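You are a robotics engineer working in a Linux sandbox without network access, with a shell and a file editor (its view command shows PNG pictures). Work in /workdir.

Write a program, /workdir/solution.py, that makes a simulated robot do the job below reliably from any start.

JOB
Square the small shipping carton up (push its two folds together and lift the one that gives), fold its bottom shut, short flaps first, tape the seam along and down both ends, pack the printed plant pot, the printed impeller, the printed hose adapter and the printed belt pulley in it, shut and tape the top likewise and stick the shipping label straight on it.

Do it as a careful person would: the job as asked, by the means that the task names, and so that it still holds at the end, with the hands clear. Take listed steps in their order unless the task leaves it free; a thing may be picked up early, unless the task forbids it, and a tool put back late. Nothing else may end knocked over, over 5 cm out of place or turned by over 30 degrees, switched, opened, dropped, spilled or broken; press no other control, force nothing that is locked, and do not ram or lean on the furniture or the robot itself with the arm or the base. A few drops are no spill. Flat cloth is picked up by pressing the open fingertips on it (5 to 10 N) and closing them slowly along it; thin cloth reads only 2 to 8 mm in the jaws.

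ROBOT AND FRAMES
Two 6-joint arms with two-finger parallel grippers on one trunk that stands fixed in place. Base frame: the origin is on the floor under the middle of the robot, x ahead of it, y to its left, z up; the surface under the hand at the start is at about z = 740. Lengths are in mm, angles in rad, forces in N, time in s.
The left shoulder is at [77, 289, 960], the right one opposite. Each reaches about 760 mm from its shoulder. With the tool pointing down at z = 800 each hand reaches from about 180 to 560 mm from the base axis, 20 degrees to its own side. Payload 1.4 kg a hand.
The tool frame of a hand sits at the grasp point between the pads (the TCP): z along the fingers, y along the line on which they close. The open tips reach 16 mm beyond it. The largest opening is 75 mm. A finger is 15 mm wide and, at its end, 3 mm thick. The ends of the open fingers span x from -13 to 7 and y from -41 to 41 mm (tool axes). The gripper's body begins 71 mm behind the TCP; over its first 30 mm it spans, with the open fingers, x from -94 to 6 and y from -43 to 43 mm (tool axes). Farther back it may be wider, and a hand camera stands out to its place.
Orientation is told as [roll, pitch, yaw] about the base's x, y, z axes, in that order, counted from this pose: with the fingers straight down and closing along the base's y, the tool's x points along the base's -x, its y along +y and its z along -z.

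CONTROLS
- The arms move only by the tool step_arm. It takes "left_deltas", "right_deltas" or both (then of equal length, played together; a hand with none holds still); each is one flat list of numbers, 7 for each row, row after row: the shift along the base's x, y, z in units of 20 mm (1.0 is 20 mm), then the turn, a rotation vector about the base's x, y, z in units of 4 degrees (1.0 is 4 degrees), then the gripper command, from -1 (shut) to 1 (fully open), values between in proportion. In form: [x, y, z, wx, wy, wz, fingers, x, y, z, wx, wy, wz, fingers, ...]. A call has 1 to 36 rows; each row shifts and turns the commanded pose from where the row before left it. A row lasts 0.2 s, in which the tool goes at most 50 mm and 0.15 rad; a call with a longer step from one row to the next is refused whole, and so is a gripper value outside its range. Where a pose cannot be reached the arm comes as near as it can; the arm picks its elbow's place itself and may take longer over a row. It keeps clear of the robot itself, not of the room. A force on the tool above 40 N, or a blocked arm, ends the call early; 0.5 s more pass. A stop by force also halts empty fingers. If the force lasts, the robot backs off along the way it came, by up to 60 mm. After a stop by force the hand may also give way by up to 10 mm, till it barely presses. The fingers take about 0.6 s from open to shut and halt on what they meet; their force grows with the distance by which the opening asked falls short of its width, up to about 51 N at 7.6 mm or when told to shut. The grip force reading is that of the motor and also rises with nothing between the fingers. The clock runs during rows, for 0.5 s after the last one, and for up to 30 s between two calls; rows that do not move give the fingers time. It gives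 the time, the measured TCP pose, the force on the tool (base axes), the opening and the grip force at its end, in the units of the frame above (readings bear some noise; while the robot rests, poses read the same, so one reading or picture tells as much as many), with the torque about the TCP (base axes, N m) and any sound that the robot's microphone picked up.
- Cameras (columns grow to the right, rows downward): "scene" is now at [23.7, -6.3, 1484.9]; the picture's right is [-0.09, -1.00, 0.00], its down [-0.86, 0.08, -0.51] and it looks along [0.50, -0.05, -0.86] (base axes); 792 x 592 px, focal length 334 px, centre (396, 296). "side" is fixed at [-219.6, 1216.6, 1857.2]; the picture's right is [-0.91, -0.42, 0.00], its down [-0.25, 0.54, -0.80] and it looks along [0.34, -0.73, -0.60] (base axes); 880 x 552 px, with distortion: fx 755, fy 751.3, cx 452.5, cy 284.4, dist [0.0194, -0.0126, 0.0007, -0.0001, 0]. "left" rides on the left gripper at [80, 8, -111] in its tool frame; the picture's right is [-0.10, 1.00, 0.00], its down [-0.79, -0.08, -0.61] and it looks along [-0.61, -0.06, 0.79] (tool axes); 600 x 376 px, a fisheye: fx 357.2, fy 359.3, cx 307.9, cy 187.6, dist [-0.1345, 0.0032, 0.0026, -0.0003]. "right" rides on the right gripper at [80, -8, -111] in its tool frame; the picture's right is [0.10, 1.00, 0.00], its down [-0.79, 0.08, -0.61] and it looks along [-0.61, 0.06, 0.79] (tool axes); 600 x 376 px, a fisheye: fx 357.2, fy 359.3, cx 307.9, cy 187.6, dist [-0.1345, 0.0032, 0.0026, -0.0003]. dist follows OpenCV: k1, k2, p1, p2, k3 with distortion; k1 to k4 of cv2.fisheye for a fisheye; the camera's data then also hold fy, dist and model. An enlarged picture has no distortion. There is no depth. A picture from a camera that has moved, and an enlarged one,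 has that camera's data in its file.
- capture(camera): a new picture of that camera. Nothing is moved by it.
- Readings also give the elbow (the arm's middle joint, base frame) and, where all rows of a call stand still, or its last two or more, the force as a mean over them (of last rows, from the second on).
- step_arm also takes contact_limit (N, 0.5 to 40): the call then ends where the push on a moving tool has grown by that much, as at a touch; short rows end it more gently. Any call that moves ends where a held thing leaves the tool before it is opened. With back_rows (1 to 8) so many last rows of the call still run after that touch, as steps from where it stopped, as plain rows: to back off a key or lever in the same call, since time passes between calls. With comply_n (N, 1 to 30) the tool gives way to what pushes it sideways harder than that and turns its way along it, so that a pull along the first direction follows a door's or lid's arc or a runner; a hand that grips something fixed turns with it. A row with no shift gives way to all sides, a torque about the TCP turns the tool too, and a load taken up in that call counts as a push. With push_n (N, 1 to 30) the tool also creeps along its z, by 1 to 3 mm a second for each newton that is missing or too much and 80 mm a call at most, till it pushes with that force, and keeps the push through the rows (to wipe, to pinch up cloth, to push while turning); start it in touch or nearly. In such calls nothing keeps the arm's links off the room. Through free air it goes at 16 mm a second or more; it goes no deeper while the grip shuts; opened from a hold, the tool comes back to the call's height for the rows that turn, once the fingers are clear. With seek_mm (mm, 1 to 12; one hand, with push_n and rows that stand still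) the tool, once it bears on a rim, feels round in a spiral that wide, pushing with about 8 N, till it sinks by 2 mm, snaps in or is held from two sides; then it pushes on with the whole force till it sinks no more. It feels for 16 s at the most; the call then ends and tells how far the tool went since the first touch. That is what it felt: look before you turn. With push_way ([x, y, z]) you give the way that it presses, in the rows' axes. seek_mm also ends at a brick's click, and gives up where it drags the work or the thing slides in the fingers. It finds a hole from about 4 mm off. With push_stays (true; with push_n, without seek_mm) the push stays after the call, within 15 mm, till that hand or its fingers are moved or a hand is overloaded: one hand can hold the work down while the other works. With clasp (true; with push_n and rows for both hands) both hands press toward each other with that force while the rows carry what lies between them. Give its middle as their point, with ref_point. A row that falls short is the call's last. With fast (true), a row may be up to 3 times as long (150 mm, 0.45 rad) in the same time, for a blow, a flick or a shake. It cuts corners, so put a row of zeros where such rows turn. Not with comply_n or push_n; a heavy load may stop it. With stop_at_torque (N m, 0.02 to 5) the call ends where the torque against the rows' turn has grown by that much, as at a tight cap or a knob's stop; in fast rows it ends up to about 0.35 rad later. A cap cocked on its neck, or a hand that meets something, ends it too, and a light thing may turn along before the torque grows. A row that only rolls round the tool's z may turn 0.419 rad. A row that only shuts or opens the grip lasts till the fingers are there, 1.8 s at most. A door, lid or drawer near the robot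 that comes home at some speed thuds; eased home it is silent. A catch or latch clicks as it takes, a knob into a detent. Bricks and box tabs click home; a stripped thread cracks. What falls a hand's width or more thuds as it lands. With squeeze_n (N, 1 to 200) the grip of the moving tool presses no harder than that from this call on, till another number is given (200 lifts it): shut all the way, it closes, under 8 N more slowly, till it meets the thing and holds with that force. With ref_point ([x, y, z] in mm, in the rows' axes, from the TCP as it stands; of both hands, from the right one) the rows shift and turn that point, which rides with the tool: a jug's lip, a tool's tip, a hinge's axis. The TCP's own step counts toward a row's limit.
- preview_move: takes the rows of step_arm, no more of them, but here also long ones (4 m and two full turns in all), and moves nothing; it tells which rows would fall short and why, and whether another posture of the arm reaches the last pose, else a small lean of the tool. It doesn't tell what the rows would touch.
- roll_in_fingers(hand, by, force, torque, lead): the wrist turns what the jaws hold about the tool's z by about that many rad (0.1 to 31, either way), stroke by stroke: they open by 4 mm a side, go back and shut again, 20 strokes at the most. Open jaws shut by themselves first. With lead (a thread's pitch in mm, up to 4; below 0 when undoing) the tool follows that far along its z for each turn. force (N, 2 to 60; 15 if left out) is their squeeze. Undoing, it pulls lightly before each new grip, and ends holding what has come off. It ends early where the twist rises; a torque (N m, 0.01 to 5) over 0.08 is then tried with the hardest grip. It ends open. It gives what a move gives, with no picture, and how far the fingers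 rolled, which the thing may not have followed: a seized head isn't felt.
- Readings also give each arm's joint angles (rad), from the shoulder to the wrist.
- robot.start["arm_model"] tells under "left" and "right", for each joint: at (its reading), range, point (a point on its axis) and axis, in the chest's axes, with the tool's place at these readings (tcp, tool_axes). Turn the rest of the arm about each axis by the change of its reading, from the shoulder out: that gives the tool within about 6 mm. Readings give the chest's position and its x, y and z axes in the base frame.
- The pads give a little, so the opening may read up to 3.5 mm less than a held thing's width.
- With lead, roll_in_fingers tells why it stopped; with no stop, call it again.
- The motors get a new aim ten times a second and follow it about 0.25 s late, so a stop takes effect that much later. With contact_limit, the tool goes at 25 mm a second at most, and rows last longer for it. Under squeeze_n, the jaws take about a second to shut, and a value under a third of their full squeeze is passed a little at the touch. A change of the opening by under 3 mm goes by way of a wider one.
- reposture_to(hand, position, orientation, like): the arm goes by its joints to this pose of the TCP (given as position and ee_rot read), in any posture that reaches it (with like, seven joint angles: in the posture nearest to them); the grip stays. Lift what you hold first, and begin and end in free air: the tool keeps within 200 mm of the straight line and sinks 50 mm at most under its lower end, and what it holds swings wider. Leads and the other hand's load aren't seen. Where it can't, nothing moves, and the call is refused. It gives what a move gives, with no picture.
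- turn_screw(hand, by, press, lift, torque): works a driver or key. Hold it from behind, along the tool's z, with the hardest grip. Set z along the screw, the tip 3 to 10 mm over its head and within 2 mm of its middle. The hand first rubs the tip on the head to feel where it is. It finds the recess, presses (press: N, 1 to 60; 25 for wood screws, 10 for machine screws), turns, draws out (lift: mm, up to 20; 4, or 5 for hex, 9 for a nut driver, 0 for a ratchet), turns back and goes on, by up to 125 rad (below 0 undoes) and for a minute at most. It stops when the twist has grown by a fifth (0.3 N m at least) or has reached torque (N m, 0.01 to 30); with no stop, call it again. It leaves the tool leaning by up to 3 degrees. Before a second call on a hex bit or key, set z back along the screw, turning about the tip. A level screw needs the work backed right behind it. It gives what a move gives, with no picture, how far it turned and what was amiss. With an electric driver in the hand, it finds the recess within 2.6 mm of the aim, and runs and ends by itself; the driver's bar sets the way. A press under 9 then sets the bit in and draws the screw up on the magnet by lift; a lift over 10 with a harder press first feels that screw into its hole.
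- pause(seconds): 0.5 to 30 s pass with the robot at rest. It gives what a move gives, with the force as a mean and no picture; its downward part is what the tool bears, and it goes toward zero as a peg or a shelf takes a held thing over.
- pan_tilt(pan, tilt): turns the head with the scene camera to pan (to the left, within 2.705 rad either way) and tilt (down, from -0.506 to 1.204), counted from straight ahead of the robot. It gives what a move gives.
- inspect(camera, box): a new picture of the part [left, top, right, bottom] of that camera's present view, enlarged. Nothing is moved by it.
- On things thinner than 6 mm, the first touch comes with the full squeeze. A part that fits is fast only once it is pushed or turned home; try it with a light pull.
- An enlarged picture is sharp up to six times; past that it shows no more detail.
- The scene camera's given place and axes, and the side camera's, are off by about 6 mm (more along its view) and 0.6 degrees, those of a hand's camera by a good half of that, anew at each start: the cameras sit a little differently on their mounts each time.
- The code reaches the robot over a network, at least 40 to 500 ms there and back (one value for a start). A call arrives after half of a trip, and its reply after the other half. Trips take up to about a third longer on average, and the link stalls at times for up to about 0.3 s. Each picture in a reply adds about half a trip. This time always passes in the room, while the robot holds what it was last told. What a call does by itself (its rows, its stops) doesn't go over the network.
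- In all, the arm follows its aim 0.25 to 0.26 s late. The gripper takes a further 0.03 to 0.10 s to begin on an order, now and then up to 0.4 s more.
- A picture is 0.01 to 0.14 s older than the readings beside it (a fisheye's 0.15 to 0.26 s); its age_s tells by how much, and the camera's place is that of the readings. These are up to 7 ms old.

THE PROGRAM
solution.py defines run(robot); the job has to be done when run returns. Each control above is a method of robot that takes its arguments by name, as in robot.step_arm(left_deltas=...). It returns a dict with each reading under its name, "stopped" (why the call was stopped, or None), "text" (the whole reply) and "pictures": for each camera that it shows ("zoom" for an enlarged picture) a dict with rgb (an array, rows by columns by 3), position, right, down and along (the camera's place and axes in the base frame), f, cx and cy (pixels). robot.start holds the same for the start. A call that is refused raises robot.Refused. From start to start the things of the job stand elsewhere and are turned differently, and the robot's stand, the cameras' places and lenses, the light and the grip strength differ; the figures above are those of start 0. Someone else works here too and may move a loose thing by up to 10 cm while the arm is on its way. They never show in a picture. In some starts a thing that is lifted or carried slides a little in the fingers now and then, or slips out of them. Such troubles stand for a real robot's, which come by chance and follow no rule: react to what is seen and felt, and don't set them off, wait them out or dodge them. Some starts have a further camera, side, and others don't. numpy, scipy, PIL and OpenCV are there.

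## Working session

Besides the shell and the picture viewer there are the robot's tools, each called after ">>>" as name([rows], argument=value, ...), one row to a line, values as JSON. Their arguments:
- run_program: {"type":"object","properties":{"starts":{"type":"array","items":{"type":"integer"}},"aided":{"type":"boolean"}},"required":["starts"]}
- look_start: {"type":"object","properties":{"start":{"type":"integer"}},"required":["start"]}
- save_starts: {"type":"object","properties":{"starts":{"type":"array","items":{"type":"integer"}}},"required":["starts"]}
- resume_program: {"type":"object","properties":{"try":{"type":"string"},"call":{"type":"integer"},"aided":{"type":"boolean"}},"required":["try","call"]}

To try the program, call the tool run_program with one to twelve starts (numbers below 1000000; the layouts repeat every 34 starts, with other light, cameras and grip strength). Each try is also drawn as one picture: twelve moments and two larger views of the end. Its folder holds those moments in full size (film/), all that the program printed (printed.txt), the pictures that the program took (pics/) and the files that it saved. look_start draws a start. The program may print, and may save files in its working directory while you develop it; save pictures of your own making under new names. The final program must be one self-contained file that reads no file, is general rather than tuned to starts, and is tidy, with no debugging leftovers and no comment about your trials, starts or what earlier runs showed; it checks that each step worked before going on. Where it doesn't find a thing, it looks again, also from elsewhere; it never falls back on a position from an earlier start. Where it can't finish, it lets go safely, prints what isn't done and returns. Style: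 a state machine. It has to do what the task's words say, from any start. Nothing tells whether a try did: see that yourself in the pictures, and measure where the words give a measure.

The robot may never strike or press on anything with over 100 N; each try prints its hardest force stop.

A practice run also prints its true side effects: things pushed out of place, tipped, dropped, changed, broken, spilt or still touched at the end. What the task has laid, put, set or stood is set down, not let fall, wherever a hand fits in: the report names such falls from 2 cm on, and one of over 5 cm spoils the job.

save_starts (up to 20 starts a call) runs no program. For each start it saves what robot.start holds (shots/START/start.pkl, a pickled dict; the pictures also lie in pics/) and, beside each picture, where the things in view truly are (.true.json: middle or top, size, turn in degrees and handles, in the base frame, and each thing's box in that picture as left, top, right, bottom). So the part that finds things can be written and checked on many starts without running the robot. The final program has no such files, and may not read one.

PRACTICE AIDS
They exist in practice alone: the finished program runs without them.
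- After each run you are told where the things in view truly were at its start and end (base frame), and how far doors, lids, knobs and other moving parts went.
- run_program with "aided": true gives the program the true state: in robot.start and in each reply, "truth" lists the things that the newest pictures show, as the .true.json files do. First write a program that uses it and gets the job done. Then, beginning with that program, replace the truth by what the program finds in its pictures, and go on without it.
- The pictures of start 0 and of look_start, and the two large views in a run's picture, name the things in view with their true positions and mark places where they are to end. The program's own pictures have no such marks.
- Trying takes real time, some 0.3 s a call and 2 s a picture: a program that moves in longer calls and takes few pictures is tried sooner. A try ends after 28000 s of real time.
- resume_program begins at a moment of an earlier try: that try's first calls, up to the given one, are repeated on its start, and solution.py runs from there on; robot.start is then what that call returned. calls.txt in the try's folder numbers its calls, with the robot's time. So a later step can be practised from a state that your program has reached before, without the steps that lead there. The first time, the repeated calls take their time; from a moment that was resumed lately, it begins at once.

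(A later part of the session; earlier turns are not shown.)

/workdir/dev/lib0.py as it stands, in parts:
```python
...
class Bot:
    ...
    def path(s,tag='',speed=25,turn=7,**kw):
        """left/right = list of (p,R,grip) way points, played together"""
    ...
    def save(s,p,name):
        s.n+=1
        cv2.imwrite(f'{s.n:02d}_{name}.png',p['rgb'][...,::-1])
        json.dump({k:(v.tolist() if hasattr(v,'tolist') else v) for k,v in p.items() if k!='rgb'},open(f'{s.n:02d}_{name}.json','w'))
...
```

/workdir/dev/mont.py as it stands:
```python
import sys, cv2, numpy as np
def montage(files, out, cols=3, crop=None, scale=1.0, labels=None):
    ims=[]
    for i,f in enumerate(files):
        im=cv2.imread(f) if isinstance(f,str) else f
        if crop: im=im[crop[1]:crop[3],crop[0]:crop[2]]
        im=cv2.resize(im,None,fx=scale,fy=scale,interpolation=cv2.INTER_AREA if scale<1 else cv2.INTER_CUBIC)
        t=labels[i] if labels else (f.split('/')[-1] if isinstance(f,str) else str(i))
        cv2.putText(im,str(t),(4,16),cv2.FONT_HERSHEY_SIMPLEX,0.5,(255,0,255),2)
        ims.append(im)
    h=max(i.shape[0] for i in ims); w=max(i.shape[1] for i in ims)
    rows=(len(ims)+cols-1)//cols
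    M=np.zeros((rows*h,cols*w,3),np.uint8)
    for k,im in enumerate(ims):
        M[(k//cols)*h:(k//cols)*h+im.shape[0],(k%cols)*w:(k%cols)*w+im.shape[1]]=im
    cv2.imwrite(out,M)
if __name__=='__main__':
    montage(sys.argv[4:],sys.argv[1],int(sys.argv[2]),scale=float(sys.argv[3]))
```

View /workdir/view/a.png

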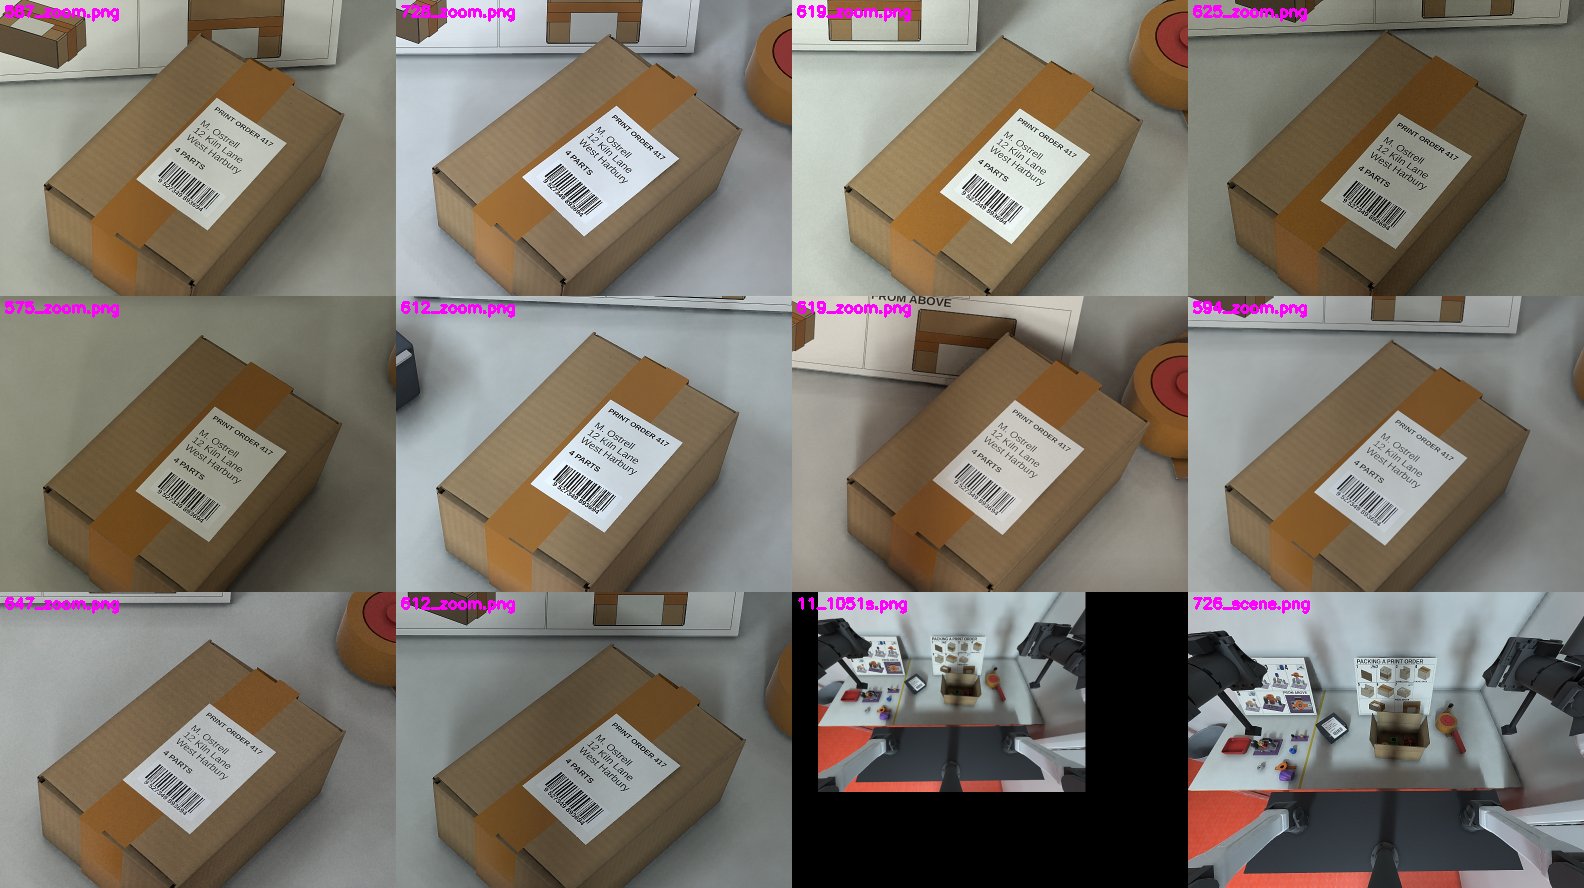

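>>> run_program(starts=[148,149,150,151,152,153,154,155])

```text
start 148: the program ran to its end; ended at 831 s after 409 calls; force stops 0; side effects: none; picture: runs/135_start148/film.png
truly, at the start (base frame, mm): small shipping carton middle [447.0, 88.0, 742.0], turned -88.0 degrees; printed plant pot middle [481.0, 465.0, 764.0], turned 58.0 degrees; small shipping carton inside top [402.0, 87.0, 818.0], turned -88.0 degrees; printed impeller middle [414.0, 333.0, 753.0], turned -19.0 degrees; printed hose adapter middle [433.0, -208.0, 759.0], turned -24.0 degrees; printed belt pulley middle [403.0, -368.0, 751.0], turned -136.0 degrees; shipping label middle [600.0, 331.0, 815.0], turned -46.0 degrees; small shipping carton back bottom flap middle [362.0, -64.0, 751.0], turned to 0.0 degrees (shut 90.0, open 0.0); small shipping carton front bottom flap middle [358.0, 86.0, 742.0], turned to 0.0 degrees (shut 90.0, open 0.0); small shipping carton left bottom flap middle [361.0, 121.0, 748.0], turned to 0.0 degrees (shut 90.0, open 0.0); small shipping carton back wall middle [451.0, -61.0, 751.0], turned to 178.0 degrees (shut 90.0, open 0.0); small shipping carton left wall middle [446.0, 123.0, 748.0], turned to 2.0 degrees (shut 90.0, open 0.0); cooling duct middle [455.0, 582.0, 750.0], turned -90.0 degrees; small shipping carton back top flap middle [540.0, -59.0, 751.0], turned to 0.0 degrees (shut 90.0, open 0.0); small shipping carton front top flap middle [535.0, 91.0, 742.0], turned to 0.0 degrees (shut 90.0, open 0.0); small shipping carton left top flap middle [530.0, 126.0, 748.0], turned to 0.0 degrees (shut 90.0, open 0.0)
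truly, at the end (base frame, mm): small shipping carton middle [455.0, 251.0, 52.0], turned 63.0 degrees; printed plant pot middle [481.0, 465.0, 764.0], turned 58.0 degrees; small shipping carton inside top [524.0, 215.0, 8.0], turned 63.0 degrees; printed impeller middle [414.0, 333.0, 753.0], turned -19.0 degrees; printed hose adapter middle [399.0, -310.0, 759.0], turned -85.0 degrees; printed belt pulley middle [422.0, -398.0, 751.0], turned -167.0 degrees; shipping label middle [600.0, 331.0, 815.0], turned -46.0 degrees
truly, parts that move: small shipping carton back bottom flap turns from 90 (shut) to 0 (open) degrees: 0 at the start, -5.8 to 90.6 on the way, 90.4 at the end; small shipping carton front bottom flap turns from 90 (shut) to 0 (open) degrees: 0 at the start, -0.1 to 90.9 on the way, 90.7 at the end; small shipping carton left bottom flap turns from 90 (shut) to 0 (open) degrees: 0 at the start, 0 to 162 on the way, 99.8 at the end; small shipping carton back wall turns from 90 (shut) to 0 (open) degrees: 178 at the start, 45 to 178 on the way, 91.5 at the end; small shipping carton left wall turns from 90 (shut) to 0 (open) degrees: 2 at the start, 2 to 135 on the way, 88.5 at the end; small shipping carton back top flap turns from 90 (shut) to 0 (open) degrees: 0 at the start, 0 to 3.7 on the way, 1.2 at the end; small shipping carton front top flap turns from 90 (shut) to 0 (open) degrees: 0 at the start, 0 to 3.3 on the way, -0 at the end; small shipping carton left top flap turns from 90 (shut) to 0 (open) degrees: 0 at the start, 0 to 0.4 on the way, 0.3 at the end
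turn_over: the carton was not found
turn_over: the carton was not found
turn_over: the carton was not found
turn_over: the carton was not found
turn_over: the carton was not found
turn_over: the carton was not found
turn_over: the carton was not found
turn_over: the carton was not found
Not done: pack the parts; fold its top shut; tape its top; stick the label on

start 149: the program ran to its end; ended at 1614 s after 677 calls; force stops 0; side effects: none; picture: runs/135_start149/film.png
truly, at the start (base frame, mm): small shipping carton middle [438.0, 21.0, 742.0], turned -80.0 degrees; printed plant pot middle [398.0, 216.0, 764.0], turned 60.0 degrees; small shipping carton inside top [394.0, 13.0, 818.0], turned -80.0 degrees; printed impeller middle [641.0, -32.0, 753.0], turned -125.0 degrees; printed hose adapter middle [408.0, -299.0, 759.0], turned -51.0 degrees; printed belt pulley middle [387.0, -452.0, 751.0], turned 40.0 degrees; shipping label middle [581.0, 215.0, 815.0], turned -23.0 degrees; small shipping carton back bottom flap middle [377.0, -143.0, 751.0], turned to 0.0 degrees (shut 90.0, open 0.0); small shipping carton left bottom flap middle [348.0, 40.0, 748.0], turned to 0.0 degrees (shut 90.0, open 0.0); small shipping carton front bottom flap middle [351.0, 5.0, 742.0], turned to 0.0 degrees (shut 90.0, open 0.0); small shipping carton left wall middle [432.0, 55.0, 748.0], turned to 2.0 degrees (shut 90.0, open 0.0); small shipping carton back wall middle [464.0, -127.0, 751.0], turned to 178.0 degrees (shut 90.0, open 0.0); small shipping carton left top flap middle [515.0, 70.0, 748.0], turned to 0.0 degrees (shut 90.0, open 0.0); small shipping carton front top flap middle [525.0, 36.0, 742.0], turned to 0.0 degrees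 (shut 90.0, open 0.0); small shipping carton back top flap middle [552.0, -112.0, 751.0], turned to 0.0 degrees (shut 90.0, open 0.0); label feeder middle [591.0, 239.0, 777.0], turned -23.0 degrees
truly, at the end (base frame, mm): small shipping carton middle [533.0, -28.0, 792.0], turned -43.0 degrees; printed plant pot middle [465.0, -94.0, 769.0], turned 55.0 degrees; small shipping carton inside top [481.0, -85.0, 748.0], turned -43.0 degrees; printed impeller middle [522.0, -117.0, 760.0], turned -148.0 degrees; printed hose adapter middle [463.0, -40.0, 766.0], turned 123.0 degrees; printed belt pulley middle [413.0, -66.0, 758.0], turned -93.0 degrees; shipping label middle [471.0, -87.0, 845.0], turned -133.0 degrees; small shipping carton back top flap middle [457.0, -115.0, 843.0], turned to 90.4 degrees (shut 90.0, open 0.0)
truly, parts that move: small shipping carton back bottom flap turns from 90 (shut) to 0 (open) degrees: 0 at the start, -2.3 to 91.5 on the way, 90 at the end; small shipping carton left bottom flap turns from 90 (shut) to 0 (open) degrees: 0 at the start, 0 to 172 on the way, 89.7 at the end; small shipping carton front bottom flap turns from 90 (shut) to 0 (open) degrees: 0 at the start, -0.1 to 91.9 on the way, 90 at the end; small shipping carton left wall turns from 90 (shut) to 0 (open) degrees: 2 at the start, 2 to 135 on the way, 88.8 at the end; small shipping carton back wall turns from 90 (shut) to 0 (open) degrees: 178 at the start, 45 to 178 on the way, 91.2 at the end; small shipping carton left top flap turns from 90 (shut) to 0 (open) degrees: 0 at the start, -24.5 to 134.1 on the way, 90.6 at the end; small shipping carton front top flap turns from 90 (shut) to 0 (open) degrees: 0 at the start, -16.8 to 90.7 on the way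, 90.3 at the end; small shipping carton back top flap turns from 90 (shut) to 0 (open) degrees: 0 at the start, -30.3 to 90.9 on the way, 90.4 at the end
crease_short_flaps: a short flap did not give
crease_short_flaps: a short flap did not give
fetch_label: the label was not gripped
The job is done.

start 150: the program ran to its end; ended at 888 s after 493 calls; force stops 0; side effects: none; picture: runs/135_start150/film.png
truly, at the start (base frame, mm): small shipping carton middle [505.0, 58.0, 742.0], turned -78.0 degrees; printed plant pot middle [425.0, 374.0, 764.0], turned 14.0 degrees; small shipping carton inside top [462.0, 49.0, 818.0], turned -78.0 degrees; printed impeller middle [378.0, 241.0, 753.0], turned -127.0 degrees; printed hose adapter middle [444.0, -263.0, 759.0], turned 175.0 degrees; printed belt pulley middle [408.0, -430.0, 751.0], turned 77.0 degrees; shipping label middle [545.0, 311.0, 815.0], turned -74.0 degrees; small shipping carton back bottom flap middle [449.0, -106.0, 751.0], turned to 0.0 degrees (shut 90.0, open 0.0); small shipping carton front bottom flap middle [418.0, 41.0, 742.0], turned to 0.0 degrees (shut 90.0, open 0.0); small shipping carton left bottom flap middle [415.0, 76.0, 748.0], turned to 0.0 degrees (shut 90.0, open 0.0); small shipping carton back wall middle [536.0, -88.0, 751.0], turned to 178.0 degrees (shut 90.0, open 0.0); small shipping carton left wall middle [498.0, 93.0, 748.0], turned to 2.0 degrees (shut 90.0, open 0.0); small shipping carton left top flap middle [581.0, 110.0, 748.0], turned to 0.0 degrees (shut 90.0, open 0.0); small shipping carton back top flap middle [623.0, -70.0, 751.0], turned to 0.0 degrees (shut 90.0, open 0.0); small shipping carton front top flap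 middle [592.0, 76.0, 742.0], turned to 0.0 degrees (shut 90.0, open 0.0); label feeder middle [570.0, 318.0, 777.0], turned -74.0 degrees
truly, at the end (base frame, mm): small shipping carton middle [487.0, -95.0, 792.0], turned -122.0 degrees; printed plant pot middle [387.0, -64.0, 769.0], turned -105.0 degrees; small shipping carton inside top [422.0, -55.0, 748.0], turned -122.0 degrees; printed impeller middle [399.0, -131.0, 760.0], turned 120.0 degrees; printed hose adapter middle [440.0, -55.0, 765.0], turned 137.0 degrees; printed belt pulley middle [446.0, 9.0, 758.0], turned 80.0 degrees; shipping label middle [545.0, 311.0, 815.0], turned -74.0 degrees; small shipping carton right top flap middle [359.0, -157.0, 877.0], turned to -8.0 degrees (shut 90.0, open 0.0); small shipping carton front top flap middle [492.0, -98.0, 881.0], turned to -9.6 degrees (shut 90.0, open 0.0); small shipping carton back top flap middle [347.0, -14.0, 880.0], turned to -12.1 degrees (shut 90.0, open 0.0); small shipping carton right wall middle [362.0, -152.0, 792.0], turned to 88.3 degrees (shut 90.0, open 0.0)
truly, parts that move: small shipping carton back bottom flap turns from 90 (shut) to 0 (open) degrees: 0 at the start, 0 to 90.9 on the way, 90.2 at the end; small shipping carton front bottom flap turns from 90 (shut) to 0 (open) degrees: 0 at the start, -0.1 to 90.7 on the way, 90.3 at the end; small shipping carton left bottom flap turns from 90 (shut) to 0 (open) degrees: 0 at the start, 0 to 160.1 on the way, 90 at the end; small shipping carton back wall turns from 90 (shut) to 0 (open) degrees: 178 at the start, 45 to 178 on the way, 91.7 at the end; small shipping carton left wall turns from 90 (shut) to 0 (open) degrees: 2 at the start, 2 to 135 on the way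, 88.3 at the end; small shipping carton left top flap turns from 90 (shut) to 0 (open) degrees: 0 at the start, -32.8 to 0.4 on the way, -15.6 at the end; small shipping carton back top flap turns from 90 (shut) to 0 (open) degrees: 0 at the start, -26.9 to 4.3 on the way, -12.1 at the end; small shipping carton front top flap turns from 90 (shut) to 0 (open) degrees: 0 at the start, -26 to 7.8 on the way, -9.6 at the end
crease_short_flaps: the left hand cannot reach [471. -63. 973.]
crease_short_flaps: the left hand cannot reach [471. -63. 973.]
crease_short_flaps: the left hand cannot reach [470. -63. 973.]
crease_short_flaps: the left hand cannot reach [471. -63. 973.]
crease_short_flaps: the left hand cannot reach [470. -63. 973.]
Not done: fold its top shut; tape its top; stick the label on

start 151: the program ran to its end; ended at 1408 s after 616 calls; force stops 0; side effects: none; picture: runs/135_start151/film.png
truly, at the start (base frame, mm): small shipping carton middle [480.0, 85.0, 742.0], turned -90.0 degrees; printed plant pot middle [341.0, 229.0, 764.0], turned 101.0 degrees; small shipping carton inside top [435.0, 85.0, 818.0], turned -90.0 degrees; printed impeller middle [431.0, 282.0, 753.0], turned -127.0 degrees; printed hose adapter middle [349.0, -258.0, 759.0], turned -133.0 degrees; printed belt pulley middle [324.0, -354.0, 751.0], turned 83.0 degrees; shipping label middle [592.0, 307.0, 815.0], turned -45.0 degrees; small shipping carton back bottom flap middle [391.0, -65.0, 751.0], turned to 0.0 degrees (shut 90.0, open 0.0); small shipping carton back wall middle [480.0, -65.0, 751.0], turned to 178.0 degrees (shut 90.0, open 0.0); small shipping carton left bottom flap middle [395.0, 120.0, 748.0], turned to 0.0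 degrees (shut 90.0, open 0.0); small shipping carton front bottom flap middle [391.0, 85.0, 742.0], turned to 0.0 degrees (shut 90.0, open 0.0); small shipping carton back top flap middle [569.0, -65.0, 751.0], turned to 0.0 degrees (shut 90.0, open 0.0); small shipping carton left wall middle [480.0, 120.0, 748.0], turned to 2.0 degrees (shut 90.0, open 0.0); small shipping carton front top flap middle [569.0, 85.0, 742.0], turned to 0.0 degrees (shut 90.0, open 0.0); red tape gun middle [594.0, -306.0, 769.0], turned 10.0 degrees; small shipping carton left top flap middle [565.0, 120.0, 748.0], turned to 0.0 degrees (shut 90.0, open 0.0)
truly, at the end (base frame, mm): small shipping carton middle [513.0, -42.0, 793.0], turned -49.0 degrees; printed plant pot middle [443.0, -119.0, 767.0], turned 64.0 degrees; small shipping carton inside top [455.0, -92.0, 748.0], turned -49.0 degrees; printed impeller middle [505.0, -132.0, 760.0], turned 160.0 degrees; printed hose adapter middle [455.0, -70.0, 765.0], turned -40.0 degrees; printed belt pulley middle [396.0, -53.0, 758.0], turned -120.0 degrees; shipping label middle [439.0, -97.0, 845.0], turned -141.0 degrees; small shipping carton back top flap middle [430.0, -122.0, 843.0], turned to 90.2 degrees (shut 90.0, open 0.0); small shipping carton right top flap middle [504.0, -151.0, 834.0], turned to 97.6 degrees (shut 90.0, open 0.0); small shipping carton back wall middle [401.0, -147.0, 792.0], turned to 92.5 degrees (shut 90.0, open 0.0); small shipping carton front top flap middle [484.0, -67.0, 843.0], turned to 90.3 degrees (shut 90.0, open 0.0)
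truly, parts that move: small shipping carton back bottom flap turns from 90 (shut) to 0 (open) degrees: 0 at the start, -0.8 to 90.7 on the way, 90 at the end; small shipping carton back wall turns from 90 (shut) to 0 (open) degrees: 178 at the start, 45 to 178 on the way, 92.5 at the end; small shipping carton left bottom flap turns from 90 (shut) to 0 (open) degrees: 0 at the start, 0 to 169 on the way, 89.7 at the end; small shipping carton front bottom flap turns from 90 (shut) to 0 (open) degrees: 0 at the start, -0.1 to 90.7 on the way, 90 at the end; small shipping carton back top flap turns from 90 (shut) to 0 (open) degrees: 0 at the start, -23.4 to 90.5 on the way, 90.2 at the end; small shipping carton left wall turns from 90 (shut) to 0 (open) degrees: 2 at the start, 2 to 135 on the way, 87.5 at the end; small shipping carton front top flap turns from 90 (shut) to 0 (open) degrees: 0 at the start, -17.5 to 90.5 on the way, 90.3 at the end; small shipping carton left top flap turns from 90 (shut) to 0 (open) degrees: 0 at the start, -28.6 to 156.2 on the way, 94.8 at the end
make_room: the move ended early: stopped in row 5 (right hand): the held thing left the tool; the commanded pose is now the measured one
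The job is done.

start 152: the program ran to its end; ended at 1245 s after 587 calls; force stops 0; side effects: none; picture: runs/135_start152/film.png
truly, at the start (base frame, mm): small shipping carton middle [515.0, 75.0, 742.0], turned -101.0 degrees; printed plant pot middle [428.0, 347.0, 764.0], turned -81.0 degrees; small shipping carton inside top [472.0, 84.0, 818.0], turned -101.0 degrees; printed impeller middle [437.0, 246.0, 753.0], turned 29.0 degrees; printed hose adapter middle [360.0, -237.0, 759.0], turned -86.0 degrees; printed belt pulley middle [372.0, -363.0, 751.0], turned -109.0 degrees; shipping label middle [573.0, 331.0, 815.0], turned -36.0 degrees; small shipping carton back bottom flap middle [400.0, -55.0, 751.0], turned to 0.0 degrees (shut 90.0, open 0.0); small shipping carton left bottom flap middle [438.0, 126.0, 748.0], turned to 0.0 degrees (shut 90.0, open 0.0); small shipping carton front bottom flap middle [428.0, 92.0, 742.0], turned to 0.0 degrees (shut 90.0, open 0.0); small shipping carton back wall middle [487.0, -72.0, 751.0], turned to 178.0 degrees (shut 90.0, open 0.0); small shipping carton left wall middle [522.0, 110.0, 748.0], turned to 2.0 degrees (shut 90.0, open 0.0); small shipping carton back top flap middle [574.0, -89.0, 751.0], turned to 0.0 degrees (shut 90.0, open 0.0); small shipping carton left top flap middle [605.0, 94.0, 748.0], turned to 0.0 degrees (shut 90.0, open 0.0); label feeder middle [588.0, 352.0, 777.0], turned -36.0 degrees; small shipping carton front top flap middle [603.0, 58.0, 742.0], turned to 0.0 degrees (shut 90.0, open 0.0)
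truly, at the end (base frame, mm): small shipping carton middle [491.0, -29.0, 793.0], turned -44.0 degrees; printed plant pot middle [432.0, -110.0, 767.0], turned -116.0 degrees; small shipping carton inside top [438.0, -84.0, 748.0], turned -44.0 degrees; printed impeller middle [501.0, -122.0, 760.0], turned -67.0 degrees; printed hose adapter middle [438.0, -55.0, 765.0], turned 53.0 degrees; printed belt pulley middle [373.0, -52.0, 758.0], turned -6.0 degrees; shipping label middle [418.0, -96.0, 845.0], turned -134.0 degrees; small shipping carton back top flap middle [415.0, -116.0, 843.0], turned to 90.1 degrees (shut 90.0, open 0.0); small shipping carton right top flap middle [492.0, -139.0, 839.0], turned to 90.5 degrees (shut 90.0, open 0.0)
truly, parts that move: small shipping carton back bottom flap turns from 90 (shut) to 0 (open) degrees: 0 at the start, -1.4 to 90.7 on the way, 89.9 at the end; small shipping carton left bottom flap turns from 90 (shut) to 0 (open) degrees: 0 at the start, 0 to 163.9 on the way, 89.7 at the end; small shipping carton front bottom flap turns from 90 (shut) to 0 (open) degrees: 0 at the start, -0.1 to 90.6 on the way, 89.9 at the end; small shipping carton back wall turns from 90 (shut) to 0 (open) degrees: 178 at the start, 45 to 178 on the way, 92.6 at the end; small shipping carton left wall turns from 90 (shut) to 0 (open) degrees: 2 at the start, 2 to 135 on the way, 87.4 at the end; small shipping carton back top flap turns from 90 (shut) to 0 (open) degrees: 0 at the start, -25.6 to 90.4 on the way, 90.1 at the end; small shipping carton left top flap turns from 90 (shut) to 0 (open) degrees: 0 at the start, -25.8 to 156.1 on the way, 94.7 at the end; small shipping carton front top flap turns from 90 (shut) to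 0 (open) degrees: 0 at the start, -23.6 to 90.4 on the way, 90.3 at the end
The job is done.

start 153: the program ran to its end; ended at 1147 s after 572 calls; force stops 0; side effects: none; picture: runs/135_start153/film.png
truly, at the start (base frame, mm): small shipping carton middle [476.0, 90.0, 742.0], turned -98.0 degrees; printed plant pot middle [361.0, 273.0, 764.0], turned 36.0 degrees; small shipping carton inside top [432.0, 97.0, 818.0], turned -98.0 degrees; printed impeller middle [660.0, 44.0, 753.0], turned -171.0 degrees; printed hose adapter middle [352.0, -256.0, 759.0], turned 139.0 degrees; printed belt pulley middle [336.0, -368.0, 751.0], turned 158.0 degrees; shipping label middle [598.0, 307.0, 815.0], turned -72.0 degrees; small shipping carton back bottom flap middle [367.0, -46.0, 751.0], turned to 0.0 degrees (shut 90.0, open 0.0); small shipping carton left bottom flap middle [397.0, 137.0, 748.0], turned to 0.0 degrees (shut 90.0, open 0.0); small shipping carton front bottom flap middle [388.0, 103.0, 742.0], turned to 0.0 degrees (shut 90.0, open 0.0); small shipping carton back wall middle [455.0, -58.0, 751.0], turned to 178.0 degrees (shut 90.0, open 0.0); small shipping carton left wall middle [481.0, 125.0, 748.0], turned to 2.0 degrees (shut 90.0, open 0.0); small shipping carton back top flap middle [543.0, -70.0, 751.0], turned to 0.0 degrees (shut 90.0, open 0.0); small shipping carton left top flap middle [565.0, 113.0, 748.0], turned to 0.0 degrees (shut 90.0, open 0.0); small shipping carton front top flap middle [564.0, 78.0, 742.0], turned to 0.0 degrees (shut 90.0, open 0.0); label feeder middle [623.0, 315.0, 777.0], turned -72.0 degrees
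truly, at the end (base frame, mm): small shipping carton middle [493.0, -26.0, 792.0], turned -42.0 degrees; printed plant pot middle [431.0, -105.0, 767.0], turned -1.0 degrees; small shipping carton inside top [442.0, -83.0, 748.0], turned -42.0 degrees; printed impeller middle [508.0, -123.0, 760.0], turned -175.0 degrees; printed hose adapter middle [434.0, -54.0, 765.0], turned -92.0 degrees; printed belt pulley middle [372.0, -57.0, 758.0], turned -33.0 degrees; shipping label middle [429.0, -94.0, 845.0], turned -132.0 degrees; small shipping carton back top flap middle [420.0, -116.0, 843.0], turned to 90.3 degrees (shut 90.0, open 0.0); small shipping carton right top flap middle [497.0, -136.0, 839.0], turned to 90.4 degrees (shut 90.0, open 0.0)
truly, parts that move: small shipping carton back bottom flap turns from 90 (shut) to 0 (open) degrees: 0 at the start, -3.5 to 90.7 on the way, 90 at the end; small shipping carton left bottom flap turns from 90 (shut) to 0 (open) degrees: 0 at the start, 0 to 169.9 on the way, 89.7 at the end; small shipping carton front bottom flap turns from 90 (shut) to 0 (open) degrees: 0 at the start, -0.1 to 90.7 on the way, 90 at the end; small shipping carton back wall turns from 90 (shut) to 0 (open) degrees: 178 at the start, 45 to 178 on the way, 92.5 at the end; small shipping carton left wall turns from 90 (shut) to 0 (open) degrees: 2 at the start, 2 to 135 on the way, 87.5 at the end; small shipping carton back top flap turns from 90 (shut) to 0 (open) degrees: 0 at the start, -24.5 to 90.4 on the way, 90.3 at the end; small shipping carton left top flap turns from 90 (shut) to 0 (open) degrees: 0 at the start, -23.9 to 156.1 on the way, 94.7 at the end; small shipping carton front top flap turns from 90 (shut) to 0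 (open) degrees: 0 at the start, -23.2 to 90.4 on the way, 90.3 at the end
fold_long_flaps: the move ended early: a pose was out of reach
The job is done.

start 154: the program ran to its end; ended at 1345 s after 609 calls; force stops 0; side effects: none; picture: runs/135_start154/film.png
truly, at the start (base frame, mm): small shipping carton middle [517.0, 66.0, 742.0], turned -107.0 degrees; printed plant pot middle [477.0, 252.0, 764.0], turned 31.0 degrees; small shipping carton inside top [475.0, 79.0, 818.0], turned -107.0 degrees; printed impeller middle [330.0, 293.0, 753.0], turned 8.0 degrees; printed hose adapter middle [352.0, -212.0, 759.0], turned -62.0 degrees; printed belt pulley middle [385.0, -379.0, 751.0], turned -9.0 degrees; shipping label middle [592.0, 307.0, 815.0], turned -45.0 degrees; small shipping carton back bottom flap middle [388.0, -51.0, 751.0], turned to 0.0 degrees (shut 90.0, open 0.0); small shipping carton right bottom flap middle [382.0, -86.0, 744.0], turned to -0.0 degrees (shut 90.0, open 0.0); cooling duct middle [405.0, 532.0, 750.0], turned -90.0 degrees; steel thumb nut middle [400.0, 650.0, 749.0], turned -90.0 degrees; small shipping carton back wall middle [473.0, -78.0, 751.0], turned to 178.0 degrees (shut 90.0, open 0.0); silicone heater cover middle [490.0, 520.0, 751.0], turned -90.0 degrees; small shipping carton front bottom flap middle [433.0, 92.0, 742.0], turned to 0.0 degrees (shut 90.0, open 0.0); small shipping carton back top flap middle [558.0, -104.0, 751.0], turned to 0.0 degrees (shut 90.0, open 0.0); small shipping carton left bottom flap middle [447.0, 124.0, 748.0], turned to 0.0 degrees (shut 90.0, open 0.0)
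truly, at the end (base frame, mm): small shipping carton middle [476.0, -20.0, 793.0], turned -36.0 degrees; printed plant pot middle [437.0, -109.0, 770.0], turned -33.0 degrees; small shipping carton inside top [431.0, -82.0, 748.0], turned -36.0 degrees; printed impeller middle [504.0, -113.0, 760.0], turned -58.0 degrees; printed hose adapter middle [419.0, -50.0, 765.0], turned 6.0 degrees; printed belt pulley middle [357.0, -54.0, 758.0], turned -150.0 degrees; shipping label middle [405.0, -96.0, 845.0], turned -126.0 degrees; small shipping carton back top flap middle [406.0, -112.0, 843.0], turned to 90.3 degrees (shut 90.0, open 0.0)
truly, parts that move: small shipping carton back bottom flap turns from 90 (shut) to 0 (open) degrees: 0 at the start, -1.7 to 90.8 on the way, 89.9 at the end; small shipping carton right bottom flap turns from 90 (shut) to 0 (open) degrees: -0 at the start, -0 to 169.3 on the way, 89.7 at the end; small shipping carton back wall turns from 90 (shut) to 0 (open) degrees: 178 at the start, 45 to 178 on the way, 89.2 at the end; small shipping carton front bottom flap turns from 90 (shut) to 0 (open) degrees: 0 at the start, -0.1 to 91.2 on the way, 89.9 at the end; small shipping carton back top flap turns from 90 (shut) to 0 (open) degrees: 0 at the start, -27.4 to 90.5 on the way, 90.3 at the end; small shipping carton left bottom flap turns from 90 (shut) to 0 (open) degrees: 0 at the start, 0 to 167 on the way, 89.7 at the end; small shipping carton front top flap turns from 90 (shut) to 0 (open) degrees: 0 at the start, -22.1 to 90.4 on the way, 90.2 at the end; small shipping carton left wall turns from 90 (shut) to 0 (open) degrees: 2 at the start, 2 to 135 on the way, 90.8 at the end
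The job is done.

start 155: the program ran to its end; ended at 1298 s after 551 calls; force stops 0; side effects: none; picture: runs/135_start155/film.png
truly, at the start (base frame, mm): small shipping carton middle [484.0, 78.0, 742.0], turned -124.0 degrees; printed plant pot middle [427.0, 298.0, 764.0], turned -72.0 degrees; small shipping carton inside top [447.0, 103.0, 818.0], turned -124.0 degrees; printed impeller middle [476.0, 411.0, 753.0], turned 167.0 degrees; printed hose adapter middle [337.0, -349.0, 759.0], turned -131.0 degrees; printed belt pulley middle [387.0, -463.0, 751.0], turned -158.0 degrees; shipping label middle [575.0, 345.0, 815.0], turned -73.0 degrees; cooling duct middle [355.0, 532.0, 750.0], turned -90.0 degrees; steel thumb nut middle [350.0, 650.0, 749.0], turned -90.0 degrees; silicone heater cover middle [440.0, 520.0, 751.0], turned -90.0 degrees; clogged nozzle middle [520.0, 534.0, 764.0], turned -90.0 degrees; new nozzle middle [520.0, 486.0, 764.0], turned -90.0 degrees; red tape gun middle [547.0, -351.0, 769.0], turned -2.0 degrees; red scrap tray middle [470.0, 815.0, 752.0], turned -90.0 degrees; small shipping carton right top flap middle [451.0, -123.0, 744.0], turned to -0.0 degrees (shut 90.0, open 0.0); label feeder middle [600.0, 353.0, 777.0], turned -73.0 degrees
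truly, at the end (base frame, mm): small shipping carton middle [501.0, -31.0, 792.0], turned -44.0 degrees; printed plant pot middle [429.0, -110.0, 767.0], turned -124.0 degrees; small shipping carton inside top [448.0, -86.0, 748.0], turned -44.0 degrees; printed hose adapter middle [442.0, -58.0, 765.0], turned 10.0 degrees; printed belt pulley middle [376.0, -55.0, 758.0], turned -1.0 degrees; shipping label middle [427.0, -103.0, 845.0], turned -135.0 degrees; small shipping carton back top flap middle [422.0, -116.0, 843.0], turned to 90.3 degrees (shut 90.0, open 0.0); small shipping carton right top flap middle [501.0, -139.0, 839.0], turned to 90.6 degrees (shut 90.0, open 0.0)
truly, parts that move: small shipping carton right top flap turns from 90 (shut) to 0 (open) degrees: -0 at the start, -20 to 148.9 on the way, 90.6 at the end; small shipping carton left bottom flap turns from 90 (shut) to 0 (open) degrees: 0 at the start, 0 to 168.3 on the way, 89.7 at the end; small shipping carton front bottom flap turns from 90 (shut) to 0 (open) degrees: 0 at the start, -0.1 to 91.4 on the way, 90 at the end; small shipping carton left wall turns from 90 (shut) to 0 (open) degrees: 2 at the start, 2 to 91.8 on the way, 89 at the end; small shipping carton left top flap turns from 90 (shut) to 0 (open) degrees: 0 at the start, -17.8 to 156 on the way, 94.7 at the end; small shipping carton back bottom flap turns from 90 (shut) to 0 (open) degrees: 0 at the start, 0 to 91 on the way, 90 at the end; small shipping carton back top flap turns from 90 (shut) to 0 (open) degrees: 0 at the start, -26.8 to 90.7 on the way, 90.3 at the end; small shipping carton right wall turns from 90 (shut) to 0 (open) degrees: 2 at the start, 2 to 135 on the way, 89 at the end
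stand_up: the move ended early: a pose was out of reach
The job is done.
```

```bash
cd /workdir; cmp solution.py dev/final_C.py && echo same; grep -n "open(\|truth\|pickle" solution.py | head; python3 dev/mont.py view/a.png 4 .5 $(for s in 149 151 152 153 154 155; do ls runs/135_start$s/pics/*zoom.png | tail -1; done) runs/135_start155/film/0[789]*.png runs/135_start155/film/11*.png $(ls runs/135_start150/pics/*zoom.png | tail -1) runs/135_start150/film/08*.png; python3 dev/mont.py view/b.png 4 .5 runs/135_start148/film/0[4-9]*.png $(ls runs/135_start148/pics/*zoom.png | awk -F/ '{n=substr($NF,1,3)+0; if(n>300&&n<365)print}' | head -10); ls runs/135_start155/pics/*zoom.png | sed 's/.*\///' | tr '\n' ' '
```

```text
same
008_zoom.png 009_zoom.png 013_zoom.png 024_zoom.png 040_zoom.png 044_zoom.png 055_zoom.png 073_zoom.png 083_zoom.png 093_zoom.png 120_zoom.png 121_zoom.png 133_zoom.png 134_zoom.png 136_zoom.png 142_zoom.png 146_zoom.png 147_zoom.png 148_zoom.png 150_zoom.png 168_zoom.png 170_zoom.png 175_zoom.png 192_zoom.png 194_zoom.png 197_zoom.png 206_zoom.png 213_zoom.png 227_zoom.png 229_zoom.png 232_zoom.png 257_zoom.png 258_zoom.png 259_zoom.png 260_zoom.png 262_zoom.png 268_zoom.png 269_zoom.png 272_zoom.png 279_zoom.png 280_zoom.png 282_zoom.png 290_zoom.png 291_zoom.png 292_zoom.png 295_zoom.png 299_zoom.png 305_zoom.png 308_zoom.png 312_zoom.png 317_zoom.png 320_zoom.png 328_zoom.png 336_zoom.png 345_zoom.png 348_zoom.png 357_zoom.png 363_zoom.png 374_zoom.png 377_zoom.png 385_zoom.png 392_zoom.png 402_zoom.png 405_zoom.png 414_zoom.png 422_zoom.png 432_zoom.png 434_zoom.png 450_zoom.png 452_zoom.png 457_zoom.png 472_zoom.png 474_zoom.png 477_zoom.png 486_zoom.png 493_zoom.png 506_zoom.png 508_zoom.png 511_zoom.png 533_zoom.png 534_zoom.png 536_zoom.png 539_zoom.png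 549_zoom.png 563_zoom.png 564_zoom.png 574_zoom.png 576_zoom.png 577_zoom.png 580_zoom.png 591_zoom.png 592_zoom.png 605_zoom.png 
```

View /workdir/view/a.png

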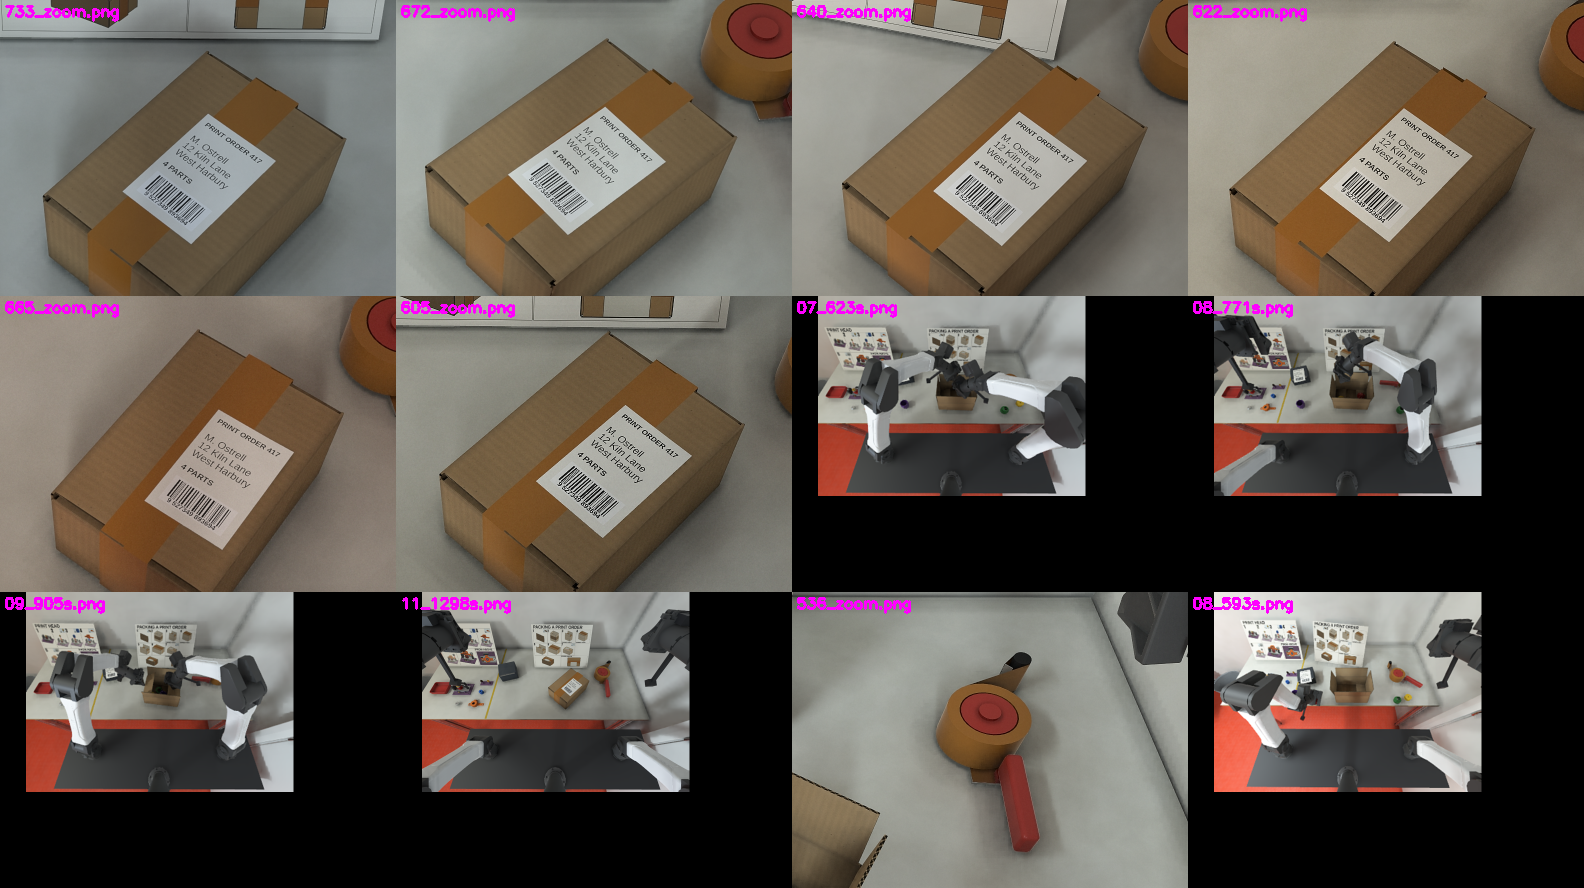

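View /workdir/view/b.png

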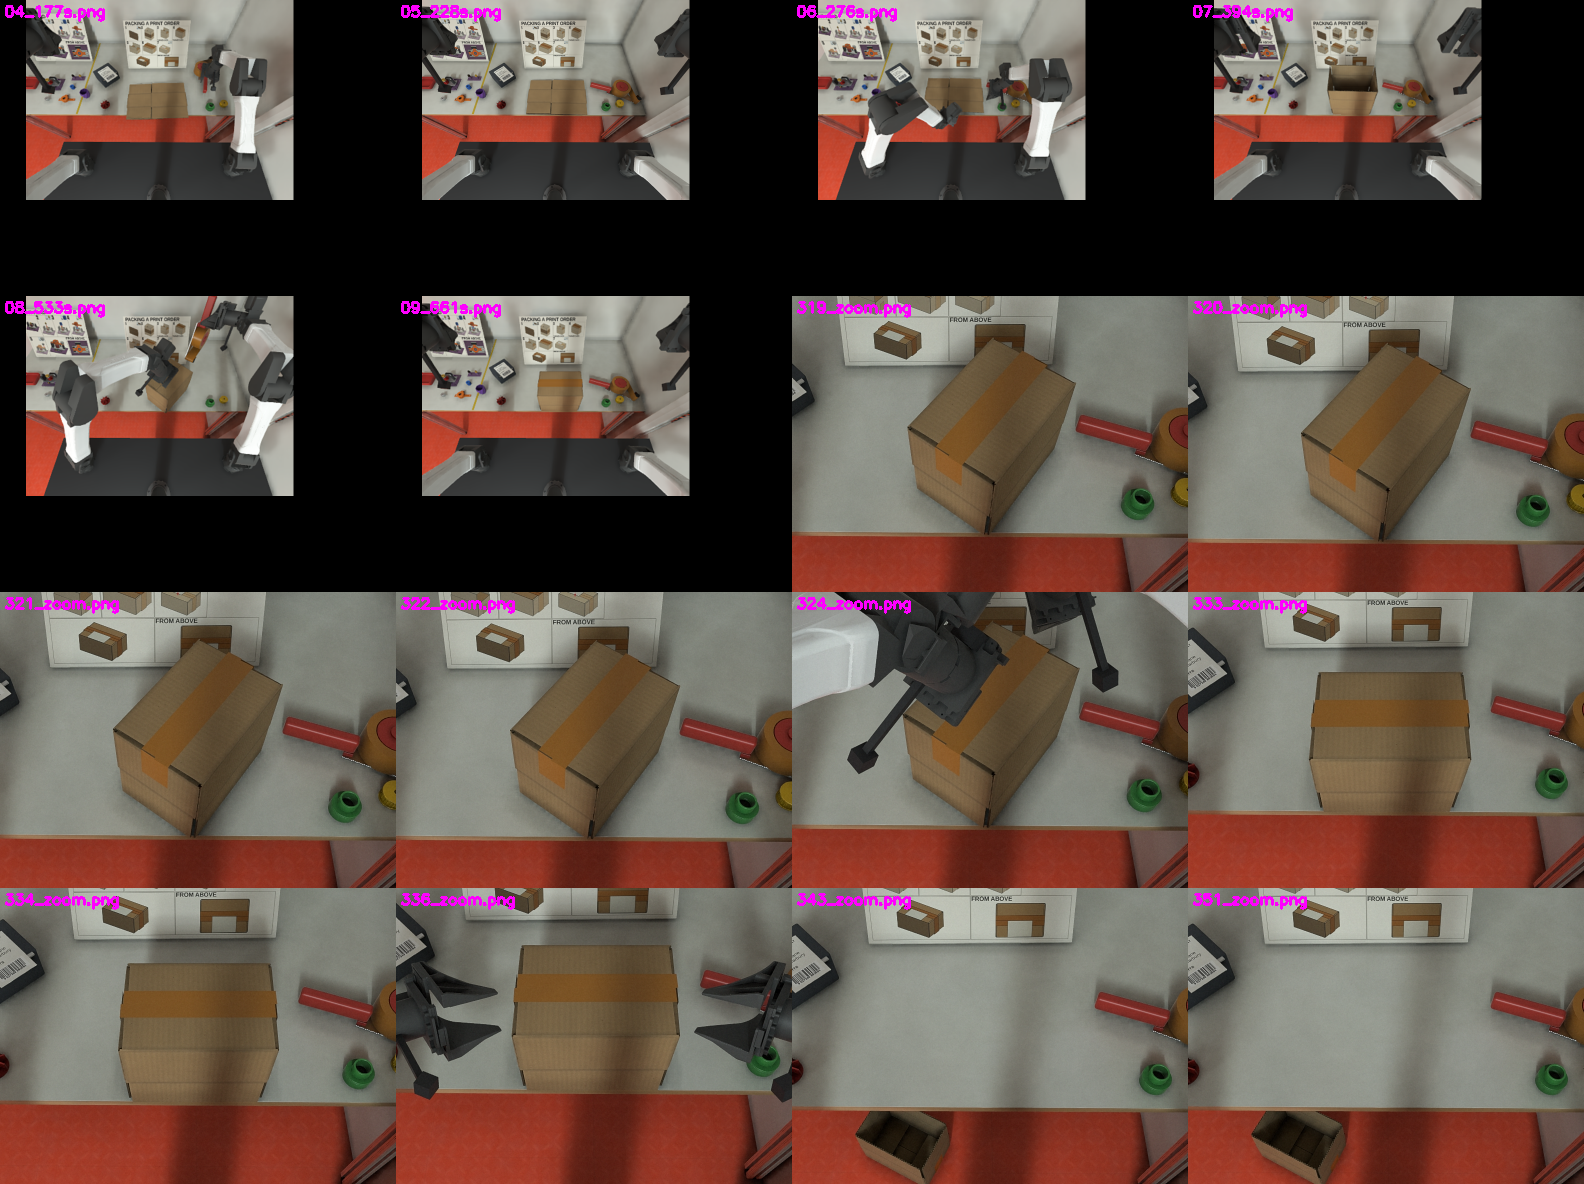

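```bash
cd /workdir; cmp solution.py dev/final_C.py && echo same; python3 -m py_compile solution.py && echo compiles; grep -nE "open\(|pickle|truth|np\.load|imread|imwrite" solution.py | head; ls runs/135_start155/pics | grep -E "^4[0-9][0-9].*png" | tr '\n' ' '; echo; tail -40 runs/135_start155/printed.txt
```

```text
same
compiles
402_zoom.png 405_zoom.png 414_zoom.png 422_zoom.png 432_zoom.png 434_zoom.png 450_zoom.png 452_zoom.png 457_zoom.png 472_zoom.png 473_scene.png 474_zoom.png 477_zoom.png 486_zoom.png 493_zoom.png 
stand_up: the move ended early: a pose was out of reach
The job is done.
```

```bash
cd /workdir; python3 -c "
from PIL import Image, ImageDraw
import glob,os
fs=sorted(glob.glob('runs/135_start155/pics/4[0-9][0-9]_*.png'))
W,H=400,300
im=Image.new('RGB',(W*4,H*4))
d=ImageDraw.Draw(im)
for i,f in enumerate(fs[:16]):
    p=Image.open(f).convert('RGB'); p.thumbnail((W,H)); im.paste(p,((i%4)*W,(i//4)*H)); d.text(((i%4)*W+4,(i//4)*H+4),os.path.basename(f),fill=(255,0,0))
im.save('dev/check155.png')
"
```

```text
(no output)
```

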